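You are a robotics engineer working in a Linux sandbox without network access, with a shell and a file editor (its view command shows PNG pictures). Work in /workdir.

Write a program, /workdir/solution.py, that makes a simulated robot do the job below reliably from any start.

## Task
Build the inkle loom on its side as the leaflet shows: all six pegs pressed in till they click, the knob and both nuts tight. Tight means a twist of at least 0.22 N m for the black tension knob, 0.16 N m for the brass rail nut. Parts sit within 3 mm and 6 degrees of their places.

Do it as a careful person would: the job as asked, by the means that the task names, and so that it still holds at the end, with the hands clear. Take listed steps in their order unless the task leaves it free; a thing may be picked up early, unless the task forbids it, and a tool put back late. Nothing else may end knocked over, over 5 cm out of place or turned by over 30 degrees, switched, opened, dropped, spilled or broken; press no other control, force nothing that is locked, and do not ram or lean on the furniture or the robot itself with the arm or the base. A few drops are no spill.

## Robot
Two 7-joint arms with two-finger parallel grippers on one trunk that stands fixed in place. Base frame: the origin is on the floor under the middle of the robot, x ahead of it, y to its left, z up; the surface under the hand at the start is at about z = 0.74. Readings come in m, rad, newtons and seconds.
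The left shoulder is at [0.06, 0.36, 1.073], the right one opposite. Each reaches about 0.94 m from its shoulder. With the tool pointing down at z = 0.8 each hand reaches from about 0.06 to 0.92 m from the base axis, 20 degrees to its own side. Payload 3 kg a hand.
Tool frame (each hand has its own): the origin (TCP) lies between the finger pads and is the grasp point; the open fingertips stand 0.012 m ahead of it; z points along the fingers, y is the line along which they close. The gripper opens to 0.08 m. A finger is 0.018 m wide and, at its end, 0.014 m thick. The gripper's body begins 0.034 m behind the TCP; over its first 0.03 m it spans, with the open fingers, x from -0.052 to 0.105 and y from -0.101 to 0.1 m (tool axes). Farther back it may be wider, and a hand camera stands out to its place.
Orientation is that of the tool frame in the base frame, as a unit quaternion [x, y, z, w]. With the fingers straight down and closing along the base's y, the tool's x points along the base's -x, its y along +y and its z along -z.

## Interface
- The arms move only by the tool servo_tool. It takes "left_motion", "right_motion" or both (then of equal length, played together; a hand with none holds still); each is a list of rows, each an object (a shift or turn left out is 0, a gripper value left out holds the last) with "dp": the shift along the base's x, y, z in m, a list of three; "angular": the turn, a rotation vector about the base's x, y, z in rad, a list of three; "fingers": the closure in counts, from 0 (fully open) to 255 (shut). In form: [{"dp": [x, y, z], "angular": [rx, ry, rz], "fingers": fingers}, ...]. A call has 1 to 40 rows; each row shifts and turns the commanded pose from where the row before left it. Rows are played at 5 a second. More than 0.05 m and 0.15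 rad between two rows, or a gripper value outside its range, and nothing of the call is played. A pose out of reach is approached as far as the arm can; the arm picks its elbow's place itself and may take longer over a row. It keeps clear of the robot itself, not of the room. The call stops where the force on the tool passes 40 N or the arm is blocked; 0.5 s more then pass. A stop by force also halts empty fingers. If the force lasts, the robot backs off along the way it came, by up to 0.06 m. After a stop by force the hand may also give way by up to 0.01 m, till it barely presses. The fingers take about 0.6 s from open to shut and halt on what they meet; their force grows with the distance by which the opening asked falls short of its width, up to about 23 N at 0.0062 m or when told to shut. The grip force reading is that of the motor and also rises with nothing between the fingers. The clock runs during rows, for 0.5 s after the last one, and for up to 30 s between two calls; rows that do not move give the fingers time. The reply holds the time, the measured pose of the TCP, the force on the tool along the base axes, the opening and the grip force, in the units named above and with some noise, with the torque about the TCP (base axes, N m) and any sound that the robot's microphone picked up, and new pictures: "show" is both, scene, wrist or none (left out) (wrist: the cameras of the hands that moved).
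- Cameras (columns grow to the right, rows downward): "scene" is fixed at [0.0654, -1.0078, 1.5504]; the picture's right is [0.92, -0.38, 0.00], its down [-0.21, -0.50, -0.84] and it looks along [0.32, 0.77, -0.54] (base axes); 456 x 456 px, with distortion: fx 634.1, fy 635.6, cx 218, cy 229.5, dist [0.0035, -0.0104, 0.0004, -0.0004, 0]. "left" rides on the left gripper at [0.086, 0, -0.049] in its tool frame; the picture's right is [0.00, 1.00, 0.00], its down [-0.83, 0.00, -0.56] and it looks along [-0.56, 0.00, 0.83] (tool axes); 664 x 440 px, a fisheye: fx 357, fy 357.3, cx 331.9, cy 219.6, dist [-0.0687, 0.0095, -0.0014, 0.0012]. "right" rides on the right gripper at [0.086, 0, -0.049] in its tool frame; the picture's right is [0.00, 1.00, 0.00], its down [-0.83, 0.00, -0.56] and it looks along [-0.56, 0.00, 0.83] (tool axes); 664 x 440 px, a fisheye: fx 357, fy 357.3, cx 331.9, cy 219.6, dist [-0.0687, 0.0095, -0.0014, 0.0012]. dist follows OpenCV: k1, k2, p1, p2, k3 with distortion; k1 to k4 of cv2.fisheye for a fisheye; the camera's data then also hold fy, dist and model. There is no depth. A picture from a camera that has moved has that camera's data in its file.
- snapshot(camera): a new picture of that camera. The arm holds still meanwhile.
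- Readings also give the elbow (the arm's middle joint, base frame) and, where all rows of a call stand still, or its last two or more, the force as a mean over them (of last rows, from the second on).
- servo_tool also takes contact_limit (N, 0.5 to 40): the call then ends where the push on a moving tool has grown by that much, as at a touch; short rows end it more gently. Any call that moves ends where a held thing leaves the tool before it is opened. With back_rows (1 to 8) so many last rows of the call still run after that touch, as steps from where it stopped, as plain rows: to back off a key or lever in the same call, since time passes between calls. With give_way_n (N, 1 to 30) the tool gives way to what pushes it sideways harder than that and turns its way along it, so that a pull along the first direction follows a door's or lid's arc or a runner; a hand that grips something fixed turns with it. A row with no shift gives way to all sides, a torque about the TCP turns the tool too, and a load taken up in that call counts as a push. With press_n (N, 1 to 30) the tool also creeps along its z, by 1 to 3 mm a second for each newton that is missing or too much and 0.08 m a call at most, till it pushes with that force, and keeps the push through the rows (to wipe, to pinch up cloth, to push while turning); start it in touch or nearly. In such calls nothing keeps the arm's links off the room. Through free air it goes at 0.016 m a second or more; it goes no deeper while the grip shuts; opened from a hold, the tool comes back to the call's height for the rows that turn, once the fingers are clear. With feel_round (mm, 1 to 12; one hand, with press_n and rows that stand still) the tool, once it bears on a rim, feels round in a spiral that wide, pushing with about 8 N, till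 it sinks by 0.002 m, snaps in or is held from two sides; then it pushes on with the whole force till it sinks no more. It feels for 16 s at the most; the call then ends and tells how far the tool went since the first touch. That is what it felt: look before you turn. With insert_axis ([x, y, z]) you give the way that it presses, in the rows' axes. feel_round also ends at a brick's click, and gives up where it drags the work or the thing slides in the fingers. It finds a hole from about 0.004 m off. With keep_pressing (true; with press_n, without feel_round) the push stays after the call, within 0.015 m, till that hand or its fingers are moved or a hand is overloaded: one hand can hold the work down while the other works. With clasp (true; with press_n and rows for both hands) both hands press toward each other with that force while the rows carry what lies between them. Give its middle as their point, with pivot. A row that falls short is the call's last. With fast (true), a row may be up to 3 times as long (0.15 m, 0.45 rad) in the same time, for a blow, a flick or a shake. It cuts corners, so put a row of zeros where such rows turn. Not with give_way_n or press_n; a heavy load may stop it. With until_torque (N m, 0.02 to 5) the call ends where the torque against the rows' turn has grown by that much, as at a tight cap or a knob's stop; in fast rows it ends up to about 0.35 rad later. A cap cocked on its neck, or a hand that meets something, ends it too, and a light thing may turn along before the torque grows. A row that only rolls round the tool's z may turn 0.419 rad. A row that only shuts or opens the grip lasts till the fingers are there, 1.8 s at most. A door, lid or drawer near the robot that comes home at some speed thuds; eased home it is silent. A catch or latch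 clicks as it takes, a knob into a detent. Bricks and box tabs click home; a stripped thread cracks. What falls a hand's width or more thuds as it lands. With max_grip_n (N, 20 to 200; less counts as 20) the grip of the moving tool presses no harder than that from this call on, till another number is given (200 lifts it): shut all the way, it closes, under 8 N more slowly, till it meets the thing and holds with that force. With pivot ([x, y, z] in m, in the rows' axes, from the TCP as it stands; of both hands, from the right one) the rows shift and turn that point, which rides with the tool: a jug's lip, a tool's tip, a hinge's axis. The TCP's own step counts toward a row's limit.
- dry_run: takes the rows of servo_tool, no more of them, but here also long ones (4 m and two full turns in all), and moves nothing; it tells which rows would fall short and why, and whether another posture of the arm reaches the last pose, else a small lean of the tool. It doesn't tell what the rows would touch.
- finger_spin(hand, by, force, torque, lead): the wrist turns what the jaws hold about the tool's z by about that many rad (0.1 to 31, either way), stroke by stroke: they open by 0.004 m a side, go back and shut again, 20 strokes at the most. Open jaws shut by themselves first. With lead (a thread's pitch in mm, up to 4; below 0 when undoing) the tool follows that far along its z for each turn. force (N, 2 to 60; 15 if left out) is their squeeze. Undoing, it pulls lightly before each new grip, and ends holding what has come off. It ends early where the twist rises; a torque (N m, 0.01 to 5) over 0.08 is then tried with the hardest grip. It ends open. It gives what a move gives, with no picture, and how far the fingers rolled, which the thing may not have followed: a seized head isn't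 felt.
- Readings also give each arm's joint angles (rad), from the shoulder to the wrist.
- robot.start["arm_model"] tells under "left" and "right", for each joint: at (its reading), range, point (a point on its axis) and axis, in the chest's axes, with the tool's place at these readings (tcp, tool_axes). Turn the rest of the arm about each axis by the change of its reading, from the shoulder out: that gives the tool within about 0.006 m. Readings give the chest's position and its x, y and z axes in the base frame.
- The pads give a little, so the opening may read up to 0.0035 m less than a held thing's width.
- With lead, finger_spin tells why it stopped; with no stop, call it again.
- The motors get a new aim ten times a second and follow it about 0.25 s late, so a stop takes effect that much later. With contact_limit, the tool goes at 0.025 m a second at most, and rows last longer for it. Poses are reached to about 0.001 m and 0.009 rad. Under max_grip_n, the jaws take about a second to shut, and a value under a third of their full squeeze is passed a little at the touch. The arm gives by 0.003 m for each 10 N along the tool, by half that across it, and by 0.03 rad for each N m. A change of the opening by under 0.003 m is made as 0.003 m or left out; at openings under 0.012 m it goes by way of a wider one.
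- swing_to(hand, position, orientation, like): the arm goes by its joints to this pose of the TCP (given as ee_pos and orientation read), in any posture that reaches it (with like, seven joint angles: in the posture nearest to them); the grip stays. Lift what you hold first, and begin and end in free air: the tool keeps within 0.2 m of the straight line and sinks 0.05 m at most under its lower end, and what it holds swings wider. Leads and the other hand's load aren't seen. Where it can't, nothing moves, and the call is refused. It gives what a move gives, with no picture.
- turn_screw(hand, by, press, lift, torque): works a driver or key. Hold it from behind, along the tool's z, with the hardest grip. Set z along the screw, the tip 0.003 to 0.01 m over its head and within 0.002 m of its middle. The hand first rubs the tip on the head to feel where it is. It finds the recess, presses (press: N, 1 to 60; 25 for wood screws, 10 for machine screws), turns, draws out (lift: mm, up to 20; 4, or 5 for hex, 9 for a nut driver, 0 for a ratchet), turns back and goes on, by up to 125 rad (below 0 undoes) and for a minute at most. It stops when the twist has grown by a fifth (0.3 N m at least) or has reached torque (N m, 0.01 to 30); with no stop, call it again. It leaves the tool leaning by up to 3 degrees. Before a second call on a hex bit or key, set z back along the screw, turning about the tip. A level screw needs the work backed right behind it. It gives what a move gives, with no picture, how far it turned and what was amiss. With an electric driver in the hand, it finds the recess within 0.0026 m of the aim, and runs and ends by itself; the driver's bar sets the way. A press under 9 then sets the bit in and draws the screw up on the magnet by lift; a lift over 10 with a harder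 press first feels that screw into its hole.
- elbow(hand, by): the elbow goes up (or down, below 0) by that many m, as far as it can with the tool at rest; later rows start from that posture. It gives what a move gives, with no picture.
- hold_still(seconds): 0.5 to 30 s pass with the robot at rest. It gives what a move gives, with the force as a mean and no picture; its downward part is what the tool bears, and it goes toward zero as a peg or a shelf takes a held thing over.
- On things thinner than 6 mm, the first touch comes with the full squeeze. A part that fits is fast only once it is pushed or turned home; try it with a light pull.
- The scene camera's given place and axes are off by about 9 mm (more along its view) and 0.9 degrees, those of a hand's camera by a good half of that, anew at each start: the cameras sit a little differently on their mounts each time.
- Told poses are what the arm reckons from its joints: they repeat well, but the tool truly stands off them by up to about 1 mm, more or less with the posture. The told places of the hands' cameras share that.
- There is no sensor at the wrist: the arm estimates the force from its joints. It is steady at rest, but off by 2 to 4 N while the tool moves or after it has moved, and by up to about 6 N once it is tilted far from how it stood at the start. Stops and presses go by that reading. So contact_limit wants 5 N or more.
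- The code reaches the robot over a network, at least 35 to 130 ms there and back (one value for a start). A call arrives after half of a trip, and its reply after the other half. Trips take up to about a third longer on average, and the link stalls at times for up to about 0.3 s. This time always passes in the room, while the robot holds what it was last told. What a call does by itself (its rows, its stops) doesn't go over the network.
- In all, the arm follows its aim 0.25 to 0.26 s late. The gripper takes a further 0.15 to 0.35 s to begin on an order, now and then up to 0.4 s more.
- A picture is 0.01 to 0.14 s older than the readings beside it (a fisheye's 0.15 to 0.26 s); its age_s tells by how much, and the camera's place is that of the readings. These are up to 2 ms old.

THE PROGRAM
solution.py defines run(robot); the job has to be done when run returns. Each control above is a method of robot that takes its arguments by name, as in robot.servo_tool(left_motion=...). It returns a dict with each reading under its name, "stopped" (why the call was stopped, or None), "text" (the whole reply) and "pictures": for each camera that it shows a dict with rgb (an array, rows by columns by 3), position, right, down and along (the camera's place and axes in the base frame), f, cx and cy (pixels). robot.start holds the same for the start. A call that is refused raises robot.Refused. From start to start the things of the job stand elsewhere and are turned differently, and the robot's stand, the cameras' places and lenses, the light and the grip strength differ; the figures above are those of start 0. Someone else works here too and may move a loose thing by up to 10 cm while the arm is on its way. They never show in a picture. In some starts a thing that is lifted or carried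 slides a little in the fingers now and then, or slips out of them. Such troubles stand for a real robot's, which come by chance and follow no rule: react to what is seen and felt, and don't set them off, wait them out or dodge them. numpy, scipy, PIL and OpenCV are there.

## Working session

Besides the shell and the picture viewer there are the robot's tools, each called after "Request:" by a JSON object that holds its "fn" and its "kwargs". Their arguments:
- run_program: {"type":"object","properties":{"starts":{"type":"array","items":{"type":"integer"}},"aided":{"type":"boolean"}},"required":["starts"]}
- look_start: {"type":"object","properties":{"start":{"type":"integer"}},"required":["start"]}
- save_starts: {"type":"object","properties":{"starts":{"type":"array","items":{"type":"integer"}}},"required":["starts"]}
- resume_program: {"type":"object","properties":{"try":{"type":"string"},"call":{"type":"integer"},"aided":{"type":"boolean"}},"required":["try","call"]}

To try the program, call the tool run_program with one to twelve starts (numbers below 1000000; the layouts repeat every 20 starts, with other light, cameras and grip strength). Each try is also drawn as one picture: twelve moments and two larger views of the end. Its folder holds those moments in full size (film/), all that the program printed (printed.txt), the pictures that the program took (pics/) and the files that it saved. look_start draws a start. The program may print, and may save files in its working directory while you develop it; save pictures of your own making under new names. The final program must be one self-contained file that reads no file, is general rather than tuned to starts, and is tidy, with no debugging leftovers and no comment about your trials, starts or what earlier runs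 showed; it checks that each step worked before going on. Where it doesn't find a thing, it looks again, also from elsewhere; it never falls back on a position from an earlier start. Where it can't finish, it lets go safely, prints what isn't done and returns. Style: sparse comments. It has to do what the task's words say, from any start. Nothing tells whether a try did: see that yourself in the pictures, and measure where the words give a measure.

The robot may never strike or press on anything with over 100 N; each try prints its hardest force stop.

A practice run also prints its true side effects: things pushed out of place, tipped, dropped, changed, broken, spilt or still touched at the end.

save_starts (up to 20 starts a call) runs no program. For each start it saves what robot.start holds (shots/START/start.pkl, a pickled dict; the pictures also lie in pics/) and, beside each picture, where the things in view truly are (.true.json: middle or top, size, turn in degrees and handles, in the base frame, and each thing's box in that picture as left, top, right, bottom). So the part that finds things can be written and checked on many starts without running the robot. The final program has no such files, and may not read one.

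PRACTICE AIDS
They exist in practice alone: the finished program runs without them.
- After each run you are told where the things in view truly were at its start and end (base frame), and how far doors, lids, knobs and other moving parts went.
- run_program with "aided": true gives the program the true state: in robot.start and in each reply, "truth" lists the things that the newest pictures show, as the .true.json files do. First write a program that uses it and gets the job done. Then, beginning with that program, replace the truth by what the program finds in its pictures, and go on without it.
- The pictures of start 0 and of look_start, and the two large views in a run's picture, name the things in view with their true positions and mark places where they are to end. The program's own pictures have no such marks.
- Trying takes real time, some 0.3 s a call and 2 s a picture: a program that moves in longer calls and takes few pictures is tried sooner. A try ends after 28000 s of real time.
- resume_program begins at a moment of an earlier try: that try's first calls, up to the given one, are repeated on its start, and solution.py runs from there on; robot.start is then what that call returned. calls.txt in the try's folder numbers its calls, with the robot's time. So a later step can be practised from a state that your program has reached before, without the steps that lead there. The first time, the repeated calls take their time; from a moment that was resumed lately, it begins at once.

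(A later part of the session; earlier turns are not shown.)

```bash
cd /workdir; ls; cat build.sh; wc -l src/*; cat src/1_base.py src/2_shapes.py
```

```text
build.sh
data
dev
pics
runs
shots
solution.py
src
start0
#!/bin/bash
cat /workdir/src/[0-9]_*.py > /workdir/dev/sol.py
   81 src/1_base.py
  167 src/2_shapes.py
  354 src/3_vision.py
  165 src/4_arm.py
  100 src/5_cell.py
  165 src/6_bench.py
  426 src/7_job.py
 1458 total
"""Builds the inkle loom: six pegs, washer, sleeve, knob, rail and two nuts."""
from collections import namedtuple
from contextlib import suppress
from dataclasses import dataclass
from functools import lru_cache
from itertools import product

import cv2
import numpy as np
from scipy.spatial.transform import Rotation

MM = 0.001
X, Y, Z = np.eye(3)
DOWN = np.diag([-1.0, 1.0, -1.0])
TABLE_Z, BOARD_Z, FRAME_Z = 0.74, 0.75, 0.769
LOW_Z, SAFE_Z = 0.855, 0.895


class Trouble(Exception):
    """A step did not work out."""


# ---------------------------------------------------------------- geometry

def rot(vector):
    return Rotation.from_rotvec(vector).as_matrix()


def rotvec(matrix):
    return Rotation.from_matrix(matrix).as_rotvec()


def pose(position=(0, 0, 0), axes=np.eye(3)):
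    T = np.eye(4)
    T[:3, :3], T[:3, 3] = axes, position
    return T


def inverse(T):
    return pose(-T[:3, 3] @ T[:3, :3], T[:3, :3].T)


def apply(T, points):
    return np.asarray(points) @ T[:3, :3].T + T[:3, 3]


def shifted(T, by):
    return pose(T[:3, 3] + by, T[:3, :3])


def length(v):
    return np.linalg.norm(v, axis=-1)


def unit(v):
    return v / (length(v)[..., None] + 1e-12)


def angle(a, b):
    return np.arctan2(length(np.cross(a, b)), np.dot(a, b))


def wrap(a):
    return (a + np.pi) % (2 * np.pi) - np.pi


def heading(v):
    return np.arctan2(v[1], v[0])


def turn_onto(a, b):
    """The smallest rotation that lays direction a along b."""
    axis = np.cross(a, b)
    return rot(unit(axis if length(axis) > 1e-9 else X) * angle(a, b))


def hand_axes(yaw, pitch=0.0):
    """Fingers down, closing level; a positive pitch raises the camera's side."""
    return rot(Z * yaw) @ rot(Y * pitch) @ DOWN


# ---------------------------------------------------------------- shapes

Solid = namedtuple("Solid", "centre half round stuff")
Bore = namedtuple("Bore", "centre radius facing")


@dataclass(eq=False)
class Shape:
    name: str
    solids: list
    bores: list = ()


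def block(x, y, z, stuff):
    low, high = np.array([x, y, z], float).T * MM
    return Solid((low + high) / 2, abs(high - low) / 2, False, stuff)


def rod(diameter, z, stuff, at=(0, 0)):
    half = np.array([diameter, diameter, z[1] - z[0]]) * MM / 2
    return Solid(np.array([*at, np.mean(z)]) * MM, half, True, stuff)


def bores(diameter, z, at=(0, 0)):
    return [Bore(np.array([*at, h]) * MM, diameter * MM / 2, facing) for h, facing in zip(z[::-1], (1, -1))]


# Sizes are in mm. The frame's origin is the middle of its long beam's upper face.
HOLES = [(-35, 145), (-35, 82), (-35, 0), (65, 0), (130, 82), (130, 145)]
BOLT, STUDS = (-125, 113), [(-160, 0), (160, 0)]
BOLT_TIP, STUD_TIP, POST_TOP = 86, 104, 80
SOCKETS = list(product((-60, 0, 60), (-27.5, 27.5)))

FRAME = Shape("frame", [
    block((-180, 180), (-25, 25), (-19, 0), "wood"),
    block((-56, -14), (25, 167), (-19, 0), "wood"),
    block((109, 151), (25, 167), (-19, 0), "wood"),
    block((-180, -56), (92, 134), (-19, 0), "wood"),
    rod(8, (0, 57), "plain", BOLT), rod(8, (57, BOLT_TIP), "steel", BOLT),
    *[rod(19, (0, POST_TOP), "wood", at) for at in STUDS],
    *[rod(6, (POST_TOP, STUD_TIP), "steel", at) for at in STUDS],
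], [bore for at in HOLES for bore in bores(12.3, (0,), at)])
BOARD = Shape("board", [block((-161.6, 161.6), (-366.6, 366.6), (-0.5, 0), "green")])
FLOOR = Shape("floor", [
    block((-166, 166), (-371, 371), (-10, 0), "plain"),
    block((-220, 900), (-1500, 1500), (-60, -10), "plain"),
    *[block((-155, -100), (y - 5, y + 5), (0, 7), "wood") for y in (-100, 100)],
    block((-86, -34), (-258, -242), (0, 7), "wood"),
])
LEAFLET = Shape("leaflet", [block((0, 10), (-450, 450), (0, 330), "plain")])
HOLDER = Shape("holder", [block((-85, 85), (-52.5, 52.5), (-18, 0), "dark wood")])
PEG = Shape("peg", [rod(19, (-80, -1.7), "wood"), rod(12, (-91, -80), "wood")])
WASHER = Shape("washer", [rod(31.8, (-1.5, 1.5), "steel")], bores(9.5, (-1.5, 1.5)))
SLEEVE = Shape("sleeve", [rod(27.8, (-35, 35), "dark wood")], bores(9, (-35, 35)))
KNOB = Shape("knob", [rod(37, (-4.7, 5.2), "black"), rod(19, (-11.5, -4.7), "black")], bores(8.5, (-11.5, 5.5)))
NUT = Shape("nut", [rod(23.2, (-4.7, 5.2), "brass"), rod(14, (-11.5, -4.7), "brass")], bores(6.4, (-11.5, 5.5)))
RAIL = Shape("rail", [block((-180, 180), (-16, 16), (-6, 6), "dark wood")],
             [bore for at in STUDS for bore in bores(7.4, (-6, 6), at)])
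GRIPPER = Shape("gripper", [block(*spans, "plain") for spans in (
    ((-24, 24), (-102, 102), (-60, -34)), ((-33, 33), (-102, 102), (-110, -60)), ((-53, -24), (-20, 20), (-88, -46)),
    ((66, 90), (-17, 17), (-60, -45)), ((66, 106), (-17, 17), (-90, -53)),
    ((-55, 55), (-90, 90), (-150, -110)), ((-55, 55), (-55, 55), (-280, -150)))])


def finger_shape(opening):
    gap = opening / MM / 2
    return Shape("fingers", [block((-9.5, 9.5), side * np.array([gap + inner, gap + outer]), z, "plain") for side in (-1, 1)
                             for inner, outer, z in ((0, 14, (-8, 12)), (3, 20, (-20, -8)), (6, 27, (-34, -20)))])


class Thing:
    """A shape at a pose, which is given in the frame of its parent if it has one."""

    def __init__(self, shape, local, parent=None):
        self.shape, self.local, self.parent = shape, local, parent

    @property
    def T(self):
        return self.local if self.parent is None else self.parent.T @ self.local

    @property
    def position(self):
        return self.T[:3, 3]

    @property
    def axis(self):
        return self.T[:3, 2]

    def put(self, T, parent=None):
        self.local, self.parent = T if parent is None else inverse(parent.T) @ T, parent
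        return self

    def copy(self):
        return Thing(self.shape, self.T.copy())


def surface_points(solid, spacing):
    ticks = [np.linspace(-h, h, int(2 * h / spacing) + 2) for h in solid.half]
    if solid.round:
        turn = np.linspace(0, 2 * np.pi, int(6.3 * solid.half[0] / spacing) + 8, endpoint=False)
        points = np.array([(solid.half[0] * np.cos(a), solid.half[0] * np.sin(a), z) for a in turn for z in ticks[2]])
    else:
        points = np.stack(np.meshgrid(*ticks), -1).reshape(-1, 3)
        points = points[(abs(points) > solid.half - 1e-9).any(1)]
    return points + solid.centre


def skin(shape, spacing=0.004):
    return np.vstack([surface_points(s, spacing) for s in shape.solids])


@lru_cache
def hand_skin(*openings):
    """Points on the fingers, at these openings, and on the rest of the hand."""
    return (np.vstack([skin(finger_shape(opening)) for opening in openings]),
            np.vstack([surface_points(s, 0.007 if s.centre[2] > -0.08 else 0.018) for s in GRIPPER.solids]))


class Scene:
    """The solids of some things, for distances and sight lines."""

    def __init__(self, things):
        pairs = [(thing.T, solid) for thing in things for solid in thing.shape.solids]
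        self.axes = np.array([T[:3, :3] for T, _ in pairs]).reshape(-1, 3, 3)
        self.centre = np.array([apply(T, s.centre) for T, s in pairs]).reshape(-1, 3)
        self.half = np.array([s.half for _, s in pairs]).reshape(-1, 3)
        self.round = np.array([s.round for _, s in pairs], bool)
        self.stuff = np.array([s.stuff for _, s in pairs] + ["nothing"])

    def distances(self, points, which=slice(None)):
        q = abs((points - self.centre[which, None]) @ self.axes[which])
        rods = self.round[which]
        q[rods, :, :2] = np.hypot(q[rods, :, 0], q[rods, :, 1])[..., None]
        q -= self.half[which, None]
        q[rods, :, 1] = -1
        return length(np.maximum(q, 0)) + np.minimum(q.max(2), 0)

    def clearance(self, points, enough=0.03):
        middle = points.mean(0)
        near = self.distances(middle[None])[:, 0] < length(points - middle).max() + enough
        return min(self.distances(points, near).min(), enough) if near.any() else enough

    def toward(self, origin, points):
        """Drops the solids that lie well off the sight lines to the points."""
        middle = points.mean(0)
        line = origin + np.linspace(0, 1.6, 24)[:, None] * (middle - origin)
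        near = self.distances(line).min(1) < 1.6 * length(points - middle).max() + length(line[1] - line[0])
        self.axes, self.centre, self.half, self.round = (v[near] for v in (self.axes, self.centre, self.half, self.round))
        self.stuff = self.stuff[np.append(near, True)]
        return self

    def cast(self, origin, rays):
        """How far each ray goes and what stuff it meets."""
        o = (origin - self.centre[:, None]) @ self.axes
        d = rays @ self.axes + 1e-12
        a, b = (-self.half[:, None] - o) / d, (self.half[:, None] - o) / d
        enter, leave = np.minimum(a, b).max(2), np.maximum(a, b).min(2)
        o, d, radius = o[self.round, :, :2], d[self.round, :, :2], self.half[self.round, :1]
        dd, od = (d * d).sum(2), (o * d).sum(2)
        root = od * od - dd * ((o * o).sum(2) - radius ** 2)
        chord = np.sqrt(np.maximum(root, 0))
        enter[self.round] = np.maximum(enter[self.round], (-od - chord) / dd)
        leave[self.round] = np.where(root > 0, np.minimum(leave[self.round], (chord - od) / dd), -1)
        reach = np.vstack([np.where((enter < leave) & (enter > 0), enter, np.inf), np.full(len(rays), 9.0)])
        return reach.min(0), self.stuff[reach.argmin(0)]
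```

```bash
cd /workdir; cat src/3_vision.py
```

```text
# ---------------------------------------------------------------- pictures

CAMERA = np.array([0.086, 0.0, -0.049])
GAZE = np.array([-0.5625, 0.0, 0.8268])
BOARD_TONE = np.array([-0.22, -0.19, -0.5])
SILHOUETTE, CREASE, BORE = range(3)


class Lens:
    """What is learnt of one camera: its mounting error (a shift, then a turn) and its grey."""

    def __init__(self):
        self.error, self.grey = np.zeros(6), None


class View:
    """A picture of a hand's fisheye camera."""

    def __init__(self, picture, fingers, lens):
        self.fingers, self.lens = fingers, lens
        axes = np.array([picture["right"], picture["down"], picture["along"]]).T
        self.told = pose(picture["position"], rot(rotvec(axes)))
        self.focal = np.array([picture["f"], picture["fy"]])
        self.middle = np.array([picture["cx"], picture["cy"]])
        self.bend = np.append(picture["dist"][3::-1], 1)
        self.rgb = picture["rgb"].astype(np.float32)
        if lens.grey is None:
            spots = self.project(np.mgrid[0.35:0.66:0.004, -0.3:0.3:0.004, BOARD_Z:1][..., 0].T)
            seen = tones(sample(cv2.blur(self.rgb, (5, 5)), spots)[self.shows(spots)])
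            lens.grey = np.median(seen[seen[:, 0] < np.percentile(seen[:, 0], 40)], 0) - BOARD_TONE

    @property
    def T(self):
        return self.told @ pose(self.lens.error[:3], rot(self.lens.error[3:]))

    def project(self, points):
        q = apply(inverse(self.T), points)
        r = length(q[..., :2]) + 1e-12
        theta = np.arctan2(r, q[..., 2])
        return self.middle + self.focal * q[..., :2] * (theta * np.polyval(self.bend, theta ** 2) / r)[..., None]

    def rays(self, pixels):
        q = (np.asarray(pixels, float) - self.middle) / self.focal
        theta = bent = length(q)
        for _ in range(8):
            theta = bent / np.polyval(self.bend, theta ** 2)
        return np.concatenate([unit(q) * np.sin(theta)[..., None], np.cos(theta)[..., None]], -1) @ self.T[:3, :3].T

    def on_level(self, pixels, z):
        rays, eye = self.rays(pixels), self.T[:3, 3]
        return eye + rays * ((z - eye[2]) / np.minimum(rays[..., 2:], -0.01))

    def pixels(self):
        return np.mgrid[:self.rgb.shape[1], :self.rgb.shape[0]].T

    def shows(self, pixels, margin=6):
        size = np.array(self.rgb.shape[1::-1])
        inside = ((pixels > margin) & (pixels < size - 1 - margin)).all(-1)
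        return inside & (length((pixels - self.middle) / self.focal) < 0.95)

    def mask(self, things, grow=0):
        image = np.zeros(self.rgb.shape[:2], np.uint8)
        for thing in things:
            for solid in thing.shape.solids:
                pixels = self.project(apply(thing.T, surface_points(solid, 0.03)))
                pixels = pixels[length((pixels - self.middle) / self.focal) < 1.3]
                if len(pixels):
                    cv2.fillConvexPoly(image, cv2.convexHull(np.int32(pixels * 8)), 1, shift=3)
        return cv2.dilate(image, np.ones((2 * grow + 1,) * 2)) > 0

    def hidden(self, things):
        return self.mask([self.fingers], 8) | self.mask(things, 2)

    def likeness(self, stuff):
        return likeness(stuff, tones(cv2.GaussianBlur(self.rgb, (0, 0), 1.0)) - self.lens.grey)


def sample(image, pixels):
    pixels = pixels.astype(np.float32)
    return cv2.remap(image, pixels[..., 0], pixels[..., 1], cv2.INTER_LINEAR, borderMode=cv2.BORDER_REPLICATE)


def tones(rgb):
    """Red over green, blue over green and brightness, all as logarithms."""
    red, green, blue = np.moveaxis(np.log(rgb + 4), -1, 0)
    return np.stack([red - green, blue - green, green], -1)


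def ramp(x, zero, one):
    return np.clip((x - zero) / (one - zero), 0, 1)


def likeness(stuff, tone):
    red, blue, light = np.moveaxis(tone, -1, 0)
    if stuff == "green":
        return ramp(red, -0.06, -0.14)
    brass = ramp(blue - 0.2 * light, -0.5, -0.68)
    if stuff == "brass":
        return brass
    if stuff in ("wood", "dark wood"):
        dark = ramp(0.5 * red + 0.8 * blue - 0.35 * light, -0.1, 0.02)
        return ramp(red, 0.07, 0.16) * (dark if stuff == "dark wood" else (1 - dark) * (1 - brass))
    neutral = ramp(red, -0.13, -0.05) * ramp(red, 0.2, 0.12) * ramp(blue, -0.3, -0.16)
    return neutral * (ramp(light, -0.35, -0.6) if stuff == "black" else ramp(light, -0.6, -0.2))


# ---------------------------------------------------------------- fitting shapes to edges

def circle(radius, spacing):
    turn = np.linspace(0, 2 * np.pi, max(12, int(6.3 * radius / spacing)), endpoint=False)
    return np.stack([np.cos(turn), np.sin(turn), 0 * turn], 1)


def outline(shape, eye, spacing):
    """Points on the edges that face the eye: place, tangent, outward way, kind and stuff."""
    found = []

    def add(points, tangent, outward, kind, stuff):
        found.append([np.broadcast_to(v, (len(points), *size))
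                      for v, size in ((points, [3]), (tangent, [3]), (outward, [3]), (kind, []), (stuff, []))])

    def along(half):
        count = max(1, int(2 * half / spacing))
        return half * ((2 * np.arange(count)[:, None] + 1) / count - 1)

    for centre, half, is_round, stuff in shape.solids:
        e = eye - centre
        if stuff == "plain":
            continue
        if is_round:
            radial = circle(half[0], spacing)
            side = radial @ e > half[0]
            for cap in (Z, -Z):
                face = cap @ e > half[2]
                r = radial[side | face]
                add(centre + r * half[0] + cap * half[2], np.cross(Z, r), r + cap, (side & face)[side | face] * CREASE, stuff)
            for sign in (1, -1) if length(e[:2]) > half[0] else ():
                r = rot(Z * (heading(e) + sign * np.arccos(half[0] / length(e[:2]))))[:, 0]
                add(centre + r * half[0] + Z * along(half[2]), Z, r, SILHOUETTE, stuff)
            continue
        for tangent, a, b in ((X, Y, Z), (Y, Z, X), (Z, X, Y)):
            for m, n in product((a, -a), (b, -b)):
                facing = [face @ e > abs(face @ half) for face in (m, n)]
                if any(facing):
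                    add(centre + (m + n) * half + tangent * along(tangent @ half), tangent, m + n, all(facing) * CREASE, stuff)
    for centre, radius, facing in shape.bores:
        if facing * unit(eye - centre)[2] > 0.25:
            radial = circle(radius, spacing / 1.5)
            add(centre + radial * radius, np.cross(Z, radial), -radial, BORE, shape.solids[0].stuff)
    return [np.concatenate(column) for column in zip(*found)]


def match_edges(view, thing, others, width):
    """For each visible edge point: its place on the thing, the way across, where the picture has it and how surely."""
    T, eye = thing.T, view.T[:3, 3]
    size = thing.shape.solids[0].half.max()
    spacing = max(length(T[:3, 3] - eye), 0.09) / view.focal[0] * (3 if size < 0.06 else 6)
    local, tangent, outward, kind, stuff = outline(thing.shape, apply(inverse(T), eye), spacing)
    points, tangent, outward = apply(T, local), tangent @ T[:3, :3].T, outward @ T[:3, :3].T
    across = unit(np.cross(points - eye, tangent))
    across *= np.sign((across * outward).sum(1))[:, None]
    pixels, depth = view.project(points), length(points - eye)
    scene = Scene([thing, view.fingers, *others]).toward(eye, points)
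    reach, behind = scene.cast(eye, unit(points + 0.9 * MM * across - eye))
    keep = view.shows(pixels) & (reach > depth - 3 * MM)
    keep &= ~((kind == SILHOUETTE) & (behind == stuff) & (reach < depth + 4 * MM))
    keep &= abs((unit(points - eye) * tangent).sum(1)) < 0.97
    kind = np.where((kind == SILHOUETTE) & (behind == stuff), CREASE, kind)
    local, points, tangent, across, pixels, kind, stuff = (
        v[keep] for v in (local, points, tangent, across, pixels, kind, stuff))
    if not len(local):
        return local, pixels, pixels, np.zeros(0), kind
    run = unit(view.project(points + tangent * 1e-4) - pixels)
    normal = run[:, ::-1] * [1, -1]
    normal *= np.sign(((view.project(points + across * 1e-4) - pixels) * normal).sum(1))[:, None]
    steps = np.arange(-width - 3, width + 4)
    line = pixels[:, None] + steps[:, None] * normal[:, None]
    rgb = np.mean([sample(view.rgb, line + s * run[:, None]) for s in (-1.8, -0.6, 0.6, 1.8)], 0)
    change = (rgb[:, 3:-1] - rgb[:, 1:-3] + 0.3 * (rgb[:, 4:] - rgb[:, :-4])) / (rgb.mean(1, keepdims=True) + 12)
    brighter = change.mean(2)
    step = np.sqrt(brighter ** 2 + 5 * ((change - brighter[..., None]) ** 2).sum(2))
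    before, peak, after = step[:, :-2], step[:, 1:-1], step[:, 2:]
    tone, like = tones(rgb) - view.lens.grey, np.zeros(rgb.shape[:2])
    for name in set(stuff):
        like[stuff == name] = likeness(name, tone[stuff == name])
    inside, outside = (like[:, :-6] + like[:, 1:-5]) / 2, (like[:, 6:] + like[:, 5:-1]) / 2
    apt = np.choose(kind[:, None], [(0.2 + 0.8 * inside) * (1 - 0.7 * outside),
                                    0.1 + 0.5 * inside * outside,
                                    (0.4 + 0.6 * inside) * (brighter[:, 1:-1] < 0)])
    score = apt * (peak >= np.maximum(before, after)) * peak ** 2 / (peak ** 2 + 0.15 ** 2)
    best = np.arange(len(score)), (score * np.exp(-0.5 * (steps[3:-3] / width) ** 2)).argmax(1)
    offset = steps[3:-3][best[1]] + np.clip((after - before) / (2 * (2 * peak - before - after) + 1e-9), -0.5, 0.5)[best]
    return local, normal, pixels + offset[:, None] * normal, score[best], kind


def fit(thing, views, others, slack, widths=(6, 4, 2), lens=False):
    """Moves the thing onto its edges in the pictures and returns how well they agree, from 0 to 1.

    slack tells how far it may be off: shifts in mm and turns in degrees, in its parent's axes.
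    """
    axes = np.eye(3) if thing.parent is None else thing.parent.T[:3, :3]
    sigma = np.array([*slack, 6, 6, 6, 0.6, 0.6, 0.6]) * np.tile([MM] * 3 + [np.pi / 180] * 3, 2) + 1e-7
    count, moved = 12 if lens else 6, np.append(np.zeros(6), views[0].lens.error)
    for width in widths:
        matches = [match_edges(view, thing, others, width) for view in views]
        weight, kind = (np.concatenate([m[k] for m in matches]) for k in (3, 4))
        if len(weight) < 12:
            return 0.0
        for _ in range(3):
            rows, misses = [], []
            for view, (local, normal, seen, *_) in zip(views, matches):
                points, camera = apply(thing.T, local), view.T
                spots = view.project(points[:, None] + np.eye(4, 3, -1) * 1e-5)
                pull = ((spots[:, 1:] - spots[:, :1]) @ normal[..., None])[..., 0] * 1e5
                misses.append(((seen - spots[:, 0]) * normal).sum(1))
                rows.append(np.hstack([pull @ axes, np.cross(points - thing.position, pull) @ axes,
                                       -pull @ camera[:3, :3], -np.cross(points - camera[:3, 3], pull) @ camera[:3, :3]]))
            J, miss = np.vstack(rows)[:, :count], np.concatenate(misses)
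            w = weight / (1 + (miss / (0.3 * width)) ** 2) * np.where(kind == BORE, 3, 1) / (0.5 * width) ** 2
            step = np.linalg.solve(J.T @ (J * w[:, None]) + np.diag(sigma[:count] ** -2.0),
                                   J.T @ (w * miss) - (moved / sigma ** 2)[:count])
            moved[:count] += step
            thing.put(pose(thing.position + axes @ step[:3], rot(axes @ step[3:6]) @ thing.T[:3, :3]), thing.parent)
            if lens:
                views[0].lens.error = moved[6:].copy()
    return float((weight * np.exp(-0.5 * (miss / 1.2) ** 2)).sum() / np.where(kind == CREASE, 0.6, 1).sum())


def quality(thing, view, others):
    return fit(thing.copy(), [view], others, [0] * 6, (2,))


# ---------------------------------------------------------------- finding things

def find_flat(shape, views, z, yaws, hidden=(), allowed=None):
    """The pose at which a flat thing's footprint best matches its colour, and that match."""
    cell, band, corner = 0.003, 6, np.array([0.05, -0.9])
    grid = np.mgrid[corner[0]:1.05:cell, corner[1]:0.9:cell, z:z + 0.5][..., 0].transpose(1, 2, 0)
    total, weight = np.zeros(grid.shape[:2]), np.full(grid.shape[:2], 1e-6)
    for view in views:
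        pixels = view.project(grid)
        free = sample(np.float32(~view.hidden(hidden)), pixels) * view.shows(pixels)
        free = free / length(grid - view.T[:3, 3]) ** 4
        total += free * (sample(np.float32(view.likeness(shape.solids[0].stuff)), pixels) - 0.3)
        weight += free
    chart = np.float32(total / weight if allowed is None else np.where(allowed(grid), total / weight, -0.3))
    plates = [s for s in shape.solids if not s.round]
    radius = int(max(length(abs(s.centre) + s.half) for s in plates) / cell) + band
    best = (-1, None)
    for yaw in yaws:
        inner = np.zeros((2 * radius + 1,) * 2, np.uint8)
        for plate in plates:
            corners = (surface_points(plate, 9) @ rot(Z * yaw).T)[:, 1::-1] / cell + radius
            cv2.fillConvexPoly(inner, cv2.convexHull(np.int32(corners * 8)), 1, shift=3)
        disc = cv2.getStructuringElement(cv2.MORPH_ELLIPSE, (2 * band + 1,) * 2)
        outer, inner = cv2.dilate(inner, disc) - inner, inner - cv2.erode(inner, disc)
        score = cv2.filter2D(chart, -1, np.float32(inner / inner.sum() - outer / outer.sum()), borderType=cv2.BORDER_CONSTANT)
        at = np.unravel_index(score.argmax(), score.shape)
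        if score[at] > best[0]:
            best = score[at], pose(grid[at], rot(Z * yaw))
    return best[1], best[0]


def fit_best(thing, nudges, views, others, slack, widths=(6, 4, 2)):
    """Fits from several first poses and keeps the best."""
    trials = [Thing(thing.shape, None).put(T, thing.parent) for T in nudges]
    qualities = [fit(trial, views, others, slack, widths) for trial in trials]
    thing.local = trials[np.argmax(qualities)].local
    return max(qualities)


def blobs(view, shape, known, z):
    """Places at height z of the patches that have the shape's colour and about its size, with their likelihood."""
    like = view.likeness(shape.solids[0].stuff)
    free = view.shows(view.pixels()) & ~view.hidden(known)
    mask = cv2.morphologyEx(np.uint8((like > 0.5) & free), cv2.MORPH_OPEN, np.ones((4, 4)))
    count, labels, stats, middles = cv2.connectedComponentsWithStats(mask)
    width, height = 2 * shape.solids[0].half[1:]
    found = []
    for k in range(1, count):
        place = view.on_level(middles[k], z)
        area = stats[k, 4] * (length(place - view.T[:3, 3]) / view.focal[0]) ** 2 / (0.8 * width * max(width, height))
        if 0.2 < area < 3:
            found.append((place, like[labels == k].mean() * min(area, 1, 1.5 / area)))
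    return found


def overlap(thing, view, like, known):
    """How well the thing's silhouette covers its colour, from 0 to 1."""
    mask = view.mask([thing])
    near = (cv2.dilate(np.uint8(mask), np.ones((17, 17))) > 0) & ~(known & ~mask)
    return like[mask].sum() / (mask.sum() + like[near & ~mask].sum() + 1e-6)


def crossing(views, pixels, near):
    """The point where the pixels' sight lines meet, drawn weakly toward near."""
    normal, right = 1e-3 * np.eye(3), 1e-3 * near
    for view, pixel in zip(views, pixels):
        ray = view.rays(pixel)
        across = np.eye(3) - np.outer(ray, ray)
        normal, right = normal + across, right + across @ view.T[:3, 3]
    return np.linalg.solve(normal, right)


def darkest_spot(view, shape, place):
    scale = view.focal[0] / length(place - view.T[:3, 3])
    light, size = tones(view.rgb)[..., 2], shape.bores[0].radius * scale
    contrast = cv2.GaussianBlur(light, (0, 0), 1.5 * size) - cv2.GaussianBlur(light, (0, 0), 0.5 * size)
    contrast[length(view.pixels() - view.project(place)) > shape.solids[0].half.max() * scale] = 0
    return np.unravel_index(contrast.argmax(), contrast.shape)[::-1]


def recognise(shape, views, guess, others):
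    """Finds a round part near the guess, however it lies. Returns it and how well it fits."""
    stuff = shape.solids[0].stuff
    alike = [thing for thing in others if thing.shape.solids[0].stuff == stuff]
    seen = [[place for place, _ in blobs(view, shape, alike, guess[2]) if length(place - guess) < 0.05] for view in views]
    pixels = [view.project(min(places, key=lambda place: length(place - guess), default=guess)) for view, places in zip(views, seen)]
    middle = crossing(views, pixels, guess)
    colours = [(view, view.likeness(stuff), view.mask(alike, 2)) for view in views]

    def cover(thing):
        return np.mean([overlap(thing, *colour) for colour in colours])

    def turns(tilts):
        return [rot(Z * yaw) @ rot(Y * tilt) for tilt in np.radians(tilts)
                for yaw in np.radians(np.arange(0, 360, 30 if 0 < tilt < 3 else 360))]

    trials = []
    for axes in turns({"sleeve": (0, 90), "washer": (0,), "peg": (90,)}.get(shape.name, (0, 45, 90, 180))):
        thing = Thing(shape, pose(middle - axes @ shape.solids[0].centre, axes))
        centres = [view.pixels()[view.mask([thing])] for view in views]
        if all(len(c) for c in centres):
            trials.append(thing.put(shifted(thing.T, middle - crossing(views, [c.mean(0) for c in centres], middle))))
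    groups = [trials]
    if shape.name in ("knob", "nut"):
        mouth = crossing(views, [darkest_spot(view, shape, middle) for view in views], middle)
        groups.append([Thing(shape, pose(mouth - axes @ shape.bores[int(axes[2, 2] < 0)].centre, axes)) for axes in turns((0, 25, 180))])
    scored = [(0.0, Thing(shape, pose(guess)))]
    for group in groups:
        for thing in sorted(group, key=lambda thing: -cover(thing) - (abs(thing.axis[2]) > 0.99))[:7]:
            edges = fit(thing, views, others, (6, 6, 6, 20, 20, 20), (6, 4, 3, 2))
            scored.append((edges * np.sqrt(cover(thing)), thing))
    score, thing = max(scored, key=lambda pair: pair[0])
    tilt = angle(thing.axis, Z)
    error = tilt - np.round(tilt / (np.pi / 2)) * np.pi / 2
    level = Thing(shape, pose(thing.position, rot(unit(np.cross(thing.axis, Z)) * error) @ thing.T[:3, :3]))
    if abs(error) < 0.3:
        level_score = fit(level, views, others, (4, 4, 4, 0, 0, 10), (4, 3, 2)) * np.sqrt(cover(level))
        if level_score > 0.9 * score or abs(error) < 0.04:
            return level, level_score
    return thing, score
```

```bash
cd /workdir; cat src/4_arm.py src/5_cell.py
```

```text
# ---------------------------------------------------------------- arms

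class Chain:
    """Kinematics of one arm, for many postures at once."""

    def __init__(self, model, chest):
        self.rest = np.array(model["at"])
        self.low, self.high = np.array(model["range"]).T
        self.points = apply(chest, model["point"])
        self.axes = unit(np.array(model["axis"]) @ chest[:3, :3].T)
        self.tool = chest @ pose(model["tcp"], rot(rotvec(np.array(model["tool_axes"]).T)))
        self.shoulder = self.points[0]

    def forward(self, q):
        T, axes, points = np.tile(np.eye(4), (len(q), 1, 1)), [], []
        for axis, point, turn in zip(self.axes, self.points, (q - self.rest).T):
            axes.append(T[:, :3, :3] @ axis)
            points.append(T[:, :3, :3] @ point + T[:, :3, 3])
            step = np.tile(np.eye(4), (len(q), 1, 1))
            step[:, :3, :3] = rot(turn[:, None] * axis)
            step[:, :3, 3] = point - step[:, :3, :3] @ point
            T = T @ step
        return T @ self.tool, np.stack(axes, 1), np.stack(points, 1)

    def solve(self, goals, seed=None):
        """Joint angles with the elbow up, and how far (rad) they stay from any limit."""
        goals = np.array(goals)
        q = np.tile([0.0, 0.1, 0.0, 2.0, 0.0, 1.0, 0.0] if seed is None else seed, (len(goals), 1))
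        if seed is None:
            wrist = goals[:, :3, 3] - 0.2 * goals[:, :3, 2] - self.shoulder
            q[:, 0] = heading(wrist.T) * np.sign(self.axes[0, 2])
            T, axes, _ = self.forward(q)
            swing = np.einsum("nji,nj->ni", T[:, :3, :3], goals[:, :3, 1])
            middle = (self.low[6] + self.high[6]) / 2
            roll = np.arctan2(-swing[:, 0], swing[:, 1]) * np.sign((axes[:, 6] * T[:, :3, 2]).sum(1))
            q[:, 6] = middle + wrap(roll - middle)
        for k in range(24):
            T, axes, points = self.forward(q)
            miss = np.hstack([goals[:, :3, 3] - T[:, :3, 3],
                              0.3 * rotvec(goals[:, :3, :3] @ T[:, :3, :3].transpose(0, 2, 1))])
            J = np.concatenate([np.cross(axes, T[:, None, :3, 3] - points), 0.3 * axes], 2)
            pull = -0.3 * q * [0, 0, 1, 0, 0, 0, 0] * (k < 16)
            rest = miss - np.einsum("nji,nj->ni", J, pull)
            step = pull + (J @ np.linalg.solve(J.transpose(0, 2, 1) @ J + 1e-4 * np.eye(6), rest[..., None]))[..., 0]
            q = np.clip(q + step / np.maximum(1, abs(step).max(1) / 0.4)[:, None], self.low, self.high)
        room = np.minimum(np.minimum(q - self.low, self.high - q).min(1), q[:, 3] - 0.6)
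        return q, np.where(length(miss) < 0.001, room, -1.0)


class Arm:
    def __init__(self, robot, side, readings):
        self.robot, self.side, self.readings = robot, side, readings
        chest = pose(readings["chest position"], np.array(readings["chest axes"]).T)
        self.chain = Chain(readings["arm_model"][side], chest)
        self.lens = Lens()
        self.load, self.clicks = None, 0

    def read(self, name):
        return np.array(self.readings[f"{self.side}_{name}"], float)

    @property
    def T(self):
        return pose(self.read("ee_pos"), Rotation.from_quat(self.read("orientation")).as_matrix())

    @property
    def opening(self):
        return float(self.read("width"))

    @property
    def push(self):
        return self.read("wrist_force")[2]

    def call(self, control, **arguments):
        reply = getattr(self.robot, control)(**arguments)
        self.readings.update(reply)
        self.clicks += "snap" in reply["text"]
        if self.load and (self.opening < 0.008 or "left the tool" in (reply["stopped"] or "")):
            part, self.load = self.load, None
            part.put(pose([*part.position[:2], BOARD_Z]))
            raise Trouble(f"the {part.shape.name} slipped out of the fingers")
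        return reply

    def play(self, rows, may_stop=False, **options):
        for first in range(0, len(rows), 40):
            reply = self.call("servo_tool", **{self.side + "_motion": rows[first:first + 40]}, **options)
            if reply["stopped"] and not may_stop:
                raise Trouble(f"the {self.side} hand was stopped on its way")
            if reply["stopped"]:
                break
        return reply

    def line(self, goal, step=0.035):
        """Poses along the straight way to the goal."""
        shift, turn = goal[:3, 3] - self.T[:3, 3], rotvec(goal[:3, :3] @ self.T[:3, :3].T)
        count = int(max(length(shift) / step, length(turn) / 0.13)) + 1
        return [pose(self.T[:3, 3] + s * shift, rot(s * turn) @ self.T[:3, :3]) for s in np.arange(1, count + 1) / count]

    def rows(self, poses):
        return [{"dp": (b[:3, 3] - a[:3, 3]).tolist(), "angular": rotvec(b[:3, :3] @ a[:3, :3].T).tolist()}
                for a, b in zip([self.T] + poses, poses)]

    def move(self, goal, step=0.035, **options):
        return self.play(self.rows(self.line(goal, step)), **options)

    def shift(self, by, step=0.035, **options):
        return self.move(shifted(self.T, by), step, **options)

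    def creep(self, goal):
        """Moves slowly, and gives up at a touch."""
        self.move(goal, 0.005, contact_limit=10)

    def settle(self, goal, tip=np.zeros(3), slew=0.012):
        """Trims the pose until this point of the tool is where the goal has it."""
        for _ in range(6):
            miss = apply(goal, tip) - apply(self.T, tip)
            turn = rotvec(goal[:3, :3] @ self.T[:3, :3].T)
            if length(turn) > 0.012:
                self.move(goal)
            elif length(miss[:2]) > 0.3 * MM or abs(miss[2]) > 0.8 * MM or abs(turn[2]) > slew:
                self.play([{"dp": (0.8 * miss).tolist(), "angular": [0, 0, 0.8 * turn[2]]}])
            else:
                return

    def lower(self, distance, step=0.002, up=Z):
        """Goes down until it has gone that far or bears on something; tells whether it does."""
        goal, left = self.T[:3, 3] @ up - distance, distance
        while True:
            stopped = self.shift(-left * up, step, may_stop=True, contact_limit=5)["stopped"]
            before, left = left, self.T[:3, 3] @ up - goal
            if not stopped:
                return left > 2 * MM
            if before - left < MM:
                return True

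    def press(self, force):
        """Pushes down step by step until something clicks or the push has grown to the force. Tells how far it sank."""
        idle, clicks, start = self.push, self.clicks, self.T[:3, 3]
        for _ in range(int(force / 2) + 6):
            self.shift([*0.5 * (start - self.T[:3, 3])[:2], -2 * MM])
            if self.clicks > clicks or self.push - idle > force:
                break
        sunk = start[2] - self.T[2, 3]
        self.shift(Z * max(0, self.push - idle) / 2000)
        return sunk

    def open(self, width):
        row = [{"fingers": int(np.clip(255 * (1 - width / 0.08), 0, 255))}]
        if self.play(row, may_stop=True)["stopped"]:
            self.shift(Z * MM)
            self.play(row)

    def rest(self, seconds=0.5):
        return self.call("hold_still", seconds=seconds)

    def swing(self, goal, joints):
        quaternion = Rotation.from_matrix(goal[:3, :3]).as_quat()
        return self.call("swing_to", hand=self.side, position=goal[:3, 3].tolist(),
                         orientation=quaternion.tolist(), like=joints.tolist())

    def points(self):
        """Points on the hand and its load, in the tool's frame."""
        points = hand_skin(round(self.opening, 3))
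        return np.vstack([*points, apply(self.load.local, skin(self.load.shape))] if self.load else points)


# ---------------------------------------------------------------- moving and looking

class Cell:
    """The two arms and what is known of the things before them."""

    def __init__(self, robot):
        self.robot, self.mishaps = robot, (Trouble, robot.Refused)
        readings = dict(robot.start)
        self.arms = self.left, self.right = Arm(robot, "left", readings), Arm(robot, "right", readings)
        self.board = Thing(BOARD, pose([0.5, 0, BOARD_Z]))
        self.floor = Thing(FLOOR, pose(), self.board)
        self.things = [self.floor, Thing(LEAFLET, pose([0.185, 0, -0.01], rot(Y * 0.6)), self.board)]

    def nearest(self, point):
        return self.left if point[1] > 0.02 else self.right

    def others(self, *without):
        return [thing for thing in self.things if thing not in without]

    def obstacles(self, *without):
        return Scene(self.others(self.left.load, self.right.load, *without))

    def rate(self, arm, poses, openings, *without):
        """How much room the joints and the hand have at each pose; negative where it can't be used."""
        raised = [shifted(T, Z * max(0, 0.98 - T[2, 3])) for T in poses]
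        room = np.minimum(arm.chain.solve(poses)[1], arm.chain.solve(raised)[1])
        floor, scene = Scene([self.floor]), self.obstacles(self.floor, *without)
        merit = np.full(len(poses), -1.0)
        for k in np.flatnonzero(room > 0.18):
            fingers, body = (apply(poses[k], points) for points in hand_skin(*openings))
            if floor.clearance(fingers) > MM and floor.clearance(body) > 3 * MM:
                gap = min(scene.clearance(fingers) - 2 * MM, scene.clearance(body) - 5 * MM, 15 * MM)
                merit[k] = min(room[k], 0.7) + 40 * gap if gap > 0 else -1
        return merit

    def park(self, arm):
        side = np.sign(arm.chain.shoulder[1])
        if abs(arm.T[1, 3]) < 0.6 or arm.T[2, 3] < 1:
            self.cross(arm, pose([0.36, 0.64 * side, 1.03], hand_axes(0.7 * side)))

    def travel(self, arm, goal):
        self.park(self.right if arm is self.left else self.left)
        self.cross(arm, goal)

    def cross(self, arm, goal):
        """Goes up, across above everything, and down."""
        points, scene = arm.points(), self.obstacles()
        joints, room = arm.chain.solve([goal])
        if room[0] < 0:
            raise Trouble("a place is out of reach")

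        def turning(count):
            share = np.arange(count + 1)[:, None] / count
            return arm.chain.forward(arm.read("joint angles") * (1 - share) + joints * share)[0][:, :3, :3]

        turns = turning(40)
        level = SAFE_Z - (points @ turns[:, 2].T).min()
        speed = length(rotvec(turns[1:] @ turns[:-1].transpose(0, 2, 1))).max() * 40
        count = int(max(length(goal[:3, 3] - arm.T[:3, 3]) / 0.04, speed / 0.13)) + 1
        for level in level + np.arange(0, 0.13, 0.03):
            start, end = (shifted(T, Z * max(0, level - T[2, 3])) for T in (arm.T, goal))
            way = [pose(*pair) for pair in zip(np.linspace(start[:3, 3], end[:3, 3], count + 1), turning(count))][1:]
            if all(scene.clearance(apply(T, points)) > 0.015 for T in way):
                break
        if start[2, 3] > arm.T[2, 3] + 2 * MM:
            arm.move(start, 0.025)
        sparse = arm.rows(way[::-1][::len(way) // 40 + 1][::-1])
        if "fall short" in self.robot.dry_run(**{arm.side + "_motion": sparse})["text"]:
            arm.shift(Z * max(0, level + 0.05 - arm.T[2, 3]))
            arm.swing(shifted(goal, Z * max(0, level + 0.05 - goal[2, 3])), joints[0])
        else:
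            arm.play(arm.rows(way))
        slow = max(0, LOW_Z - apply(goal, points)[:, 2].min())
        arm.move(shifted(goal, Z * slow), 0.025)
        if slow:
            arm.creep(goal)

    def snap(self, arm):
        arm.rest(0.5)
        picture = self.robot.snapshot(camera=arm.side)["pictures"][arm.side]
        return View(picture, Thing(finger_shape(arm.opening), arm.T), arm.lens)

    def look(self, arm, target, distance, yaw=0.0, pitch=0.3):
        """A picture of the target from about the given direction; yaw counts from the arm's own heading."""
        yaw += heading(target - arm.chain.shoulder)
        choices = sorted(product(np.arange(-6, 7) * 0.3, (0, -0.2, 0.2, -0.5), (0, 0.02, 0.05, 0.09, 0.14)),
                         key=lambda c: abs(c[0]) + 2 * abs(c[1]) + 10 * c[2])
        goals = []
        for turn, tip, back in choices:
            axes = hand_axes(yaw + turn, max(pitch + tip, -0.3))
            goals.append(pose(target - axes @ (GAZE * (distance + back) + CAMERA), axes))
        points, scene = arm.points(), self.obstacles()
        for goal, room in zip(goals, arm.chain.solve(goals)[1]):
            hand = apply(goal, points)
            if room > 0.2 and hand[:, 2].min() > LOW_Z and scene.clearance(hand) > 0.02:
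                self.travel(arm, goal)
                return self.snap(arm)
        raise Trouble("there is no place to look from")
```

```bash
cd /workdir; cat src/6_bench.py
```

```text
# ---------------------------------------------------------------- keeping track of the kit

SEEN = 0.3
PLATES = {BOARD: (BOARD_Z, range(-12, 13, 2), 0.3), FRAME: (FRAME_Z, range(0, 360, 4), 0.3),
          HOLDER: (0.768, range(0, 180, 3), 0.47), RAIL: (0.764, range(0, 180, 3), 0.6)}


class Bench(Cell):
    """Finds the parts and follows where they are."""

    def __init__(self, robot):
        super().__init__(robot)
        self.frame, self.holder, self.rail = (Thing(shape, pose()) for shape in (FRAME, HOLDER, RAIL))
        self.small = self.washer, self.sleeve, self.knob, *self.nuts = [
            Thing(shape, pose()) for shape in (WASHER, SLEEVE, KNOB, NUT, NUT)]
        self.pegs = self.socketed()
        self.things += [self.frame, self.holder, self.rail, *self.small, *self.pegs]

    def socketed(self):
        """A peg for each socket of the holder, beginning on the side of the frame."""
        pegs = [Thing(PEG, pose(np.array([*at, 79]) * MM), self.holder) for at in SOCKETS]
        return sorted(pegs, key=lambda peg: length(peg.position - self.right.chain.shoulder))

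    def within(self, points):
        """Whether the points lie where this kit is laid out."""
        x, y = np.moveaxis(apply(inverse(self.board.T), points)[..., :2], -1, 0)
        return (-0.22 < x) & (x < 0.2) & (-0.6 < y) & (y < 0.53)

    def overview(self, arm, spot):
        return self.look(arm, spot, 0.4, -heading(spot - arm.chain.shoulder), 0.5)

    def scans(self, near):
        """Pictures from above, from one place after another, beginning near the given point."""
        spots = [apply(self.board.T, [x, y, 0]) for y in (0, -0.33, 0.33) for x in (0.03, -0.08)]
        for spot in sorted(spots, key=lambda spot: length(spot - near)):
            yield self.overview(self.nearest(spot), spot)

    def survey(self):
        views = []
        for view in self.scans(self.board.position):
            views.append(view)
            if self.match(self.board, views) and self.match(self.frame, views):
                break
        else:
            raise Trouble("the frame on its board is not in sight")
        for arm, y in ((self.right, -0.33), (self.left, 0.33)):
            views.append(self.overview(arm, apply(self.board.T, [0.03, y, 0])))
            self.calibrate(arm)
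        for plate in (self.board, self.holder, self.rail):
            self.match(plate, views)
        for part in self.small:
            places = [(place, score - length(place - view.T[:3, 3])) for view in views for place, score in self.candidates(part, view)]
            if places:
                part.put(pose(max(places, key=lambda pair: pair[1])[0]))
        self.count_pegs()

    def calibrate(self, arm):
        """Learns how the hand's camera is mounted, from views of the frame."""
        for _ in range(3):
            middle = apply(self.frame.T, [0.02, 0.07, 0])
            views = [self.look(arm, middle, *way) for way in
                     ((0.26, -1.7, 0.1), (0.22, -0.9, 0.6), (0.3, 0, -0.1), (0.22, 0.7, 0.6), (0.25, 1.5, 0.1))]
            arm.lens.error = np.zeros(6)
            fit(self.frame, views, [], (20, 20, 0.3, 0, 0, 6), (20, 12, 8, 5, 3, 2), lens=True)
            if min(quality(self.frame, view, []) for view in views) > SEEN:
                return
            arm.lens.error = np.zeros(6)
            self.find_plate(self.frame)
        raise Trouble("the camera could not be checked on the frame")

    def match(self, plate, views):
        """Finds a flat thing in the pictures; tells whether it is there."""
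        z, yaws, least = PLATES[plate.shape]
        hidden = [self.holder] if plate is self.rail else []
        T, score = find_flat(plate.shape, views, z, np.radians(yaws), hidden, None if plate is self.board else self.within)
        before = plate.T
        found = score > least and fit(plate.put(T), views, self.others(plate), (15, 15, 0.3, 0, 0, 4), (12, 8, 5, 3, 2)) > SEEN
        if not found:
            plate.put(before)
        return found

    def find_plate(self, plate):
        if not any(self.match(plate, [view]) for view in self.scans(plate.position)):
            raise Trouble(f"the {plate.shape.name} is not in sight")

    def candidates(self, part, view, on_plates=False):
        """Where the picture has something that may be this part."""
        stuff = part.shape.solids[0].stuff
        known = [thing for thing in self.others(part, self.floor) if any(solid.stuff == stuff for solid in thing.shape.solids)]
        z = 0.78 if part is self.sleeve or on_plates else 0.76
        found = blobs(view, part.shape, known if on_plates else [*known, self.frame, self.holder], z)
        return [(place, score) for place, score in found if self.within(place - 0.025 * X)]

    def examine(self, part):
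        """Looks at a loose round part from two sides, and at its neighbours; tells whether it is there."""
        target, arm = part.position, self.nearest(part.position)
        views = [self.look(arm, target, 0.2, yaw, -0.2) for yaw in (-0.9, 0.9)]
        found = []
        for thing in [part] + [thing for thing in self.small if thing.parent is None and thing is not part]:
            places = [(min(length(place - thing.position), 0.05) - 0.02 * score, place)
                      for view in views for place, score in self.candidates(thing, view)]
            guess = min(places, key=lambda pair: pair[0], default=(0, thing.position))[1]
            if length(guess - target) < 0.14:
                seen, score = recognise(thing.shape, views, guess, self.others(thing))
                if score > SEEN and self.sunk(seen) < 0.012:
                    found.append(thing.put(shifted(seen.T, Z * self.sunk(seen) * (0 < self.sunk(seen) < 0.004))))
        return part in found

    def sunk(self, part):
        """How deep the part would lie in the surface under its middle."""
        level = 1 - Scene([self.floor]).cast(np.array([*part.position[:2], 1]), -Z[None])[0][0]
        return level - apply(part.T, skin(part.shape))[:, 2].min()

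    def find(self, part):
        """Brings the pose of a loose part up to date, searching for it if need be."""
        if part is self.rail:
            return self.find_rail()
        before = part.position
        if self.within(before) and self.examine(part):
            if length(part.position - before) < 0.04 or self.examine(part):
                return
        for on_plates in (False, True):
            for view in self.scans(before):
                places = sorted(self.candidates(part, view, on_plates), key=lambda pair: length(pair[0] - before) - 0.3 * pair[1])
                if any(self.examine(part.put(pose(place))) for place, _ in places[:2]):
                    return
        part.put(pose())
        raise Trouble(f"the {part.shape.name} is not in sight")

    def count_pegs(self):
        """Sees which sockets of the holder have a peg, and searches for the pegs that are missing."""
        self.find_plate(self.holder)
        middle, full = self.holder.position + 0.04 * Z, self.socketed()
        views = [self.look(self.nearest(middle), middle, 0.24, yaw, 0.1) for yaw in (-0.9, 0.9)]
        waiting = [peg for peg in self.pegs if peg.parent in (None, self.holder)]
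        lost = [peg.T for peg in waiting if peg.parent is None]
        fit(self.holder, views, self.others(self.holder, *waiting) + full, (4, 4, 0.5, 0, 0, 2))
        standing = [peg for peg in full if fit(peg, views, self.others(*waiting), (1.5, 1.5, 1, 1, 1, 0), (4, 2)) > SEEN]
        for peg, seen in zip(waiting, standing):
            peg.put(seen.T, self.holder)
        for peg in waiting[len(standing):]:
            self.find(peg.put(lost.pop() if lost else self.holder.T))

    def find_rail(self):
        for _ in range(2):
            rail, arm = self.rail, self.nearest(self.rail.position)
            if self.within(rail.position):
                ahead = wrap(2 * heading(rail.T[:3, 1])) / 2 - heading(rail.position - arm.chain.shoulder)
                views = [self.look(arm, rail.position, 0.25, ahead + yaw, pitch) for yaw, pitch in ((0, 0.6), (-1, 0.2))]
                self.match(rail, views)
                starts = [rail.T @ pose(axes=rot(X * roll)) for roll in (0, -0.4, 0.4)]
                if fit_best(rail, starts, views, self.others(rail), (10, 10, 10, 20, 20, 20), (12, 8, 5, 3, 2)) > 0.5:
                    return
            self.find_plate(rail)
        raise Trouble("the rail is not clearly seen")

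    def sight(self, plate, view, *guesses):
        """Follows the frame or the holder in a close picture."""
        before, trials = plate.T, []
        for T in (before, *guesses):
            trials.append((fit(plate.put(T), [view], self.others(plate), (4, 4, 0.5, 0, 0, 2), (12, 7, 4, 2)), plate.T))
        score, T = max(trials, key=lambda trial: trial[0])
        plate.put(T if score > SEEN else before)
        if score <= SEEN:
            raise Trouble(f"the {plate.shape.name} is not where it was")
```

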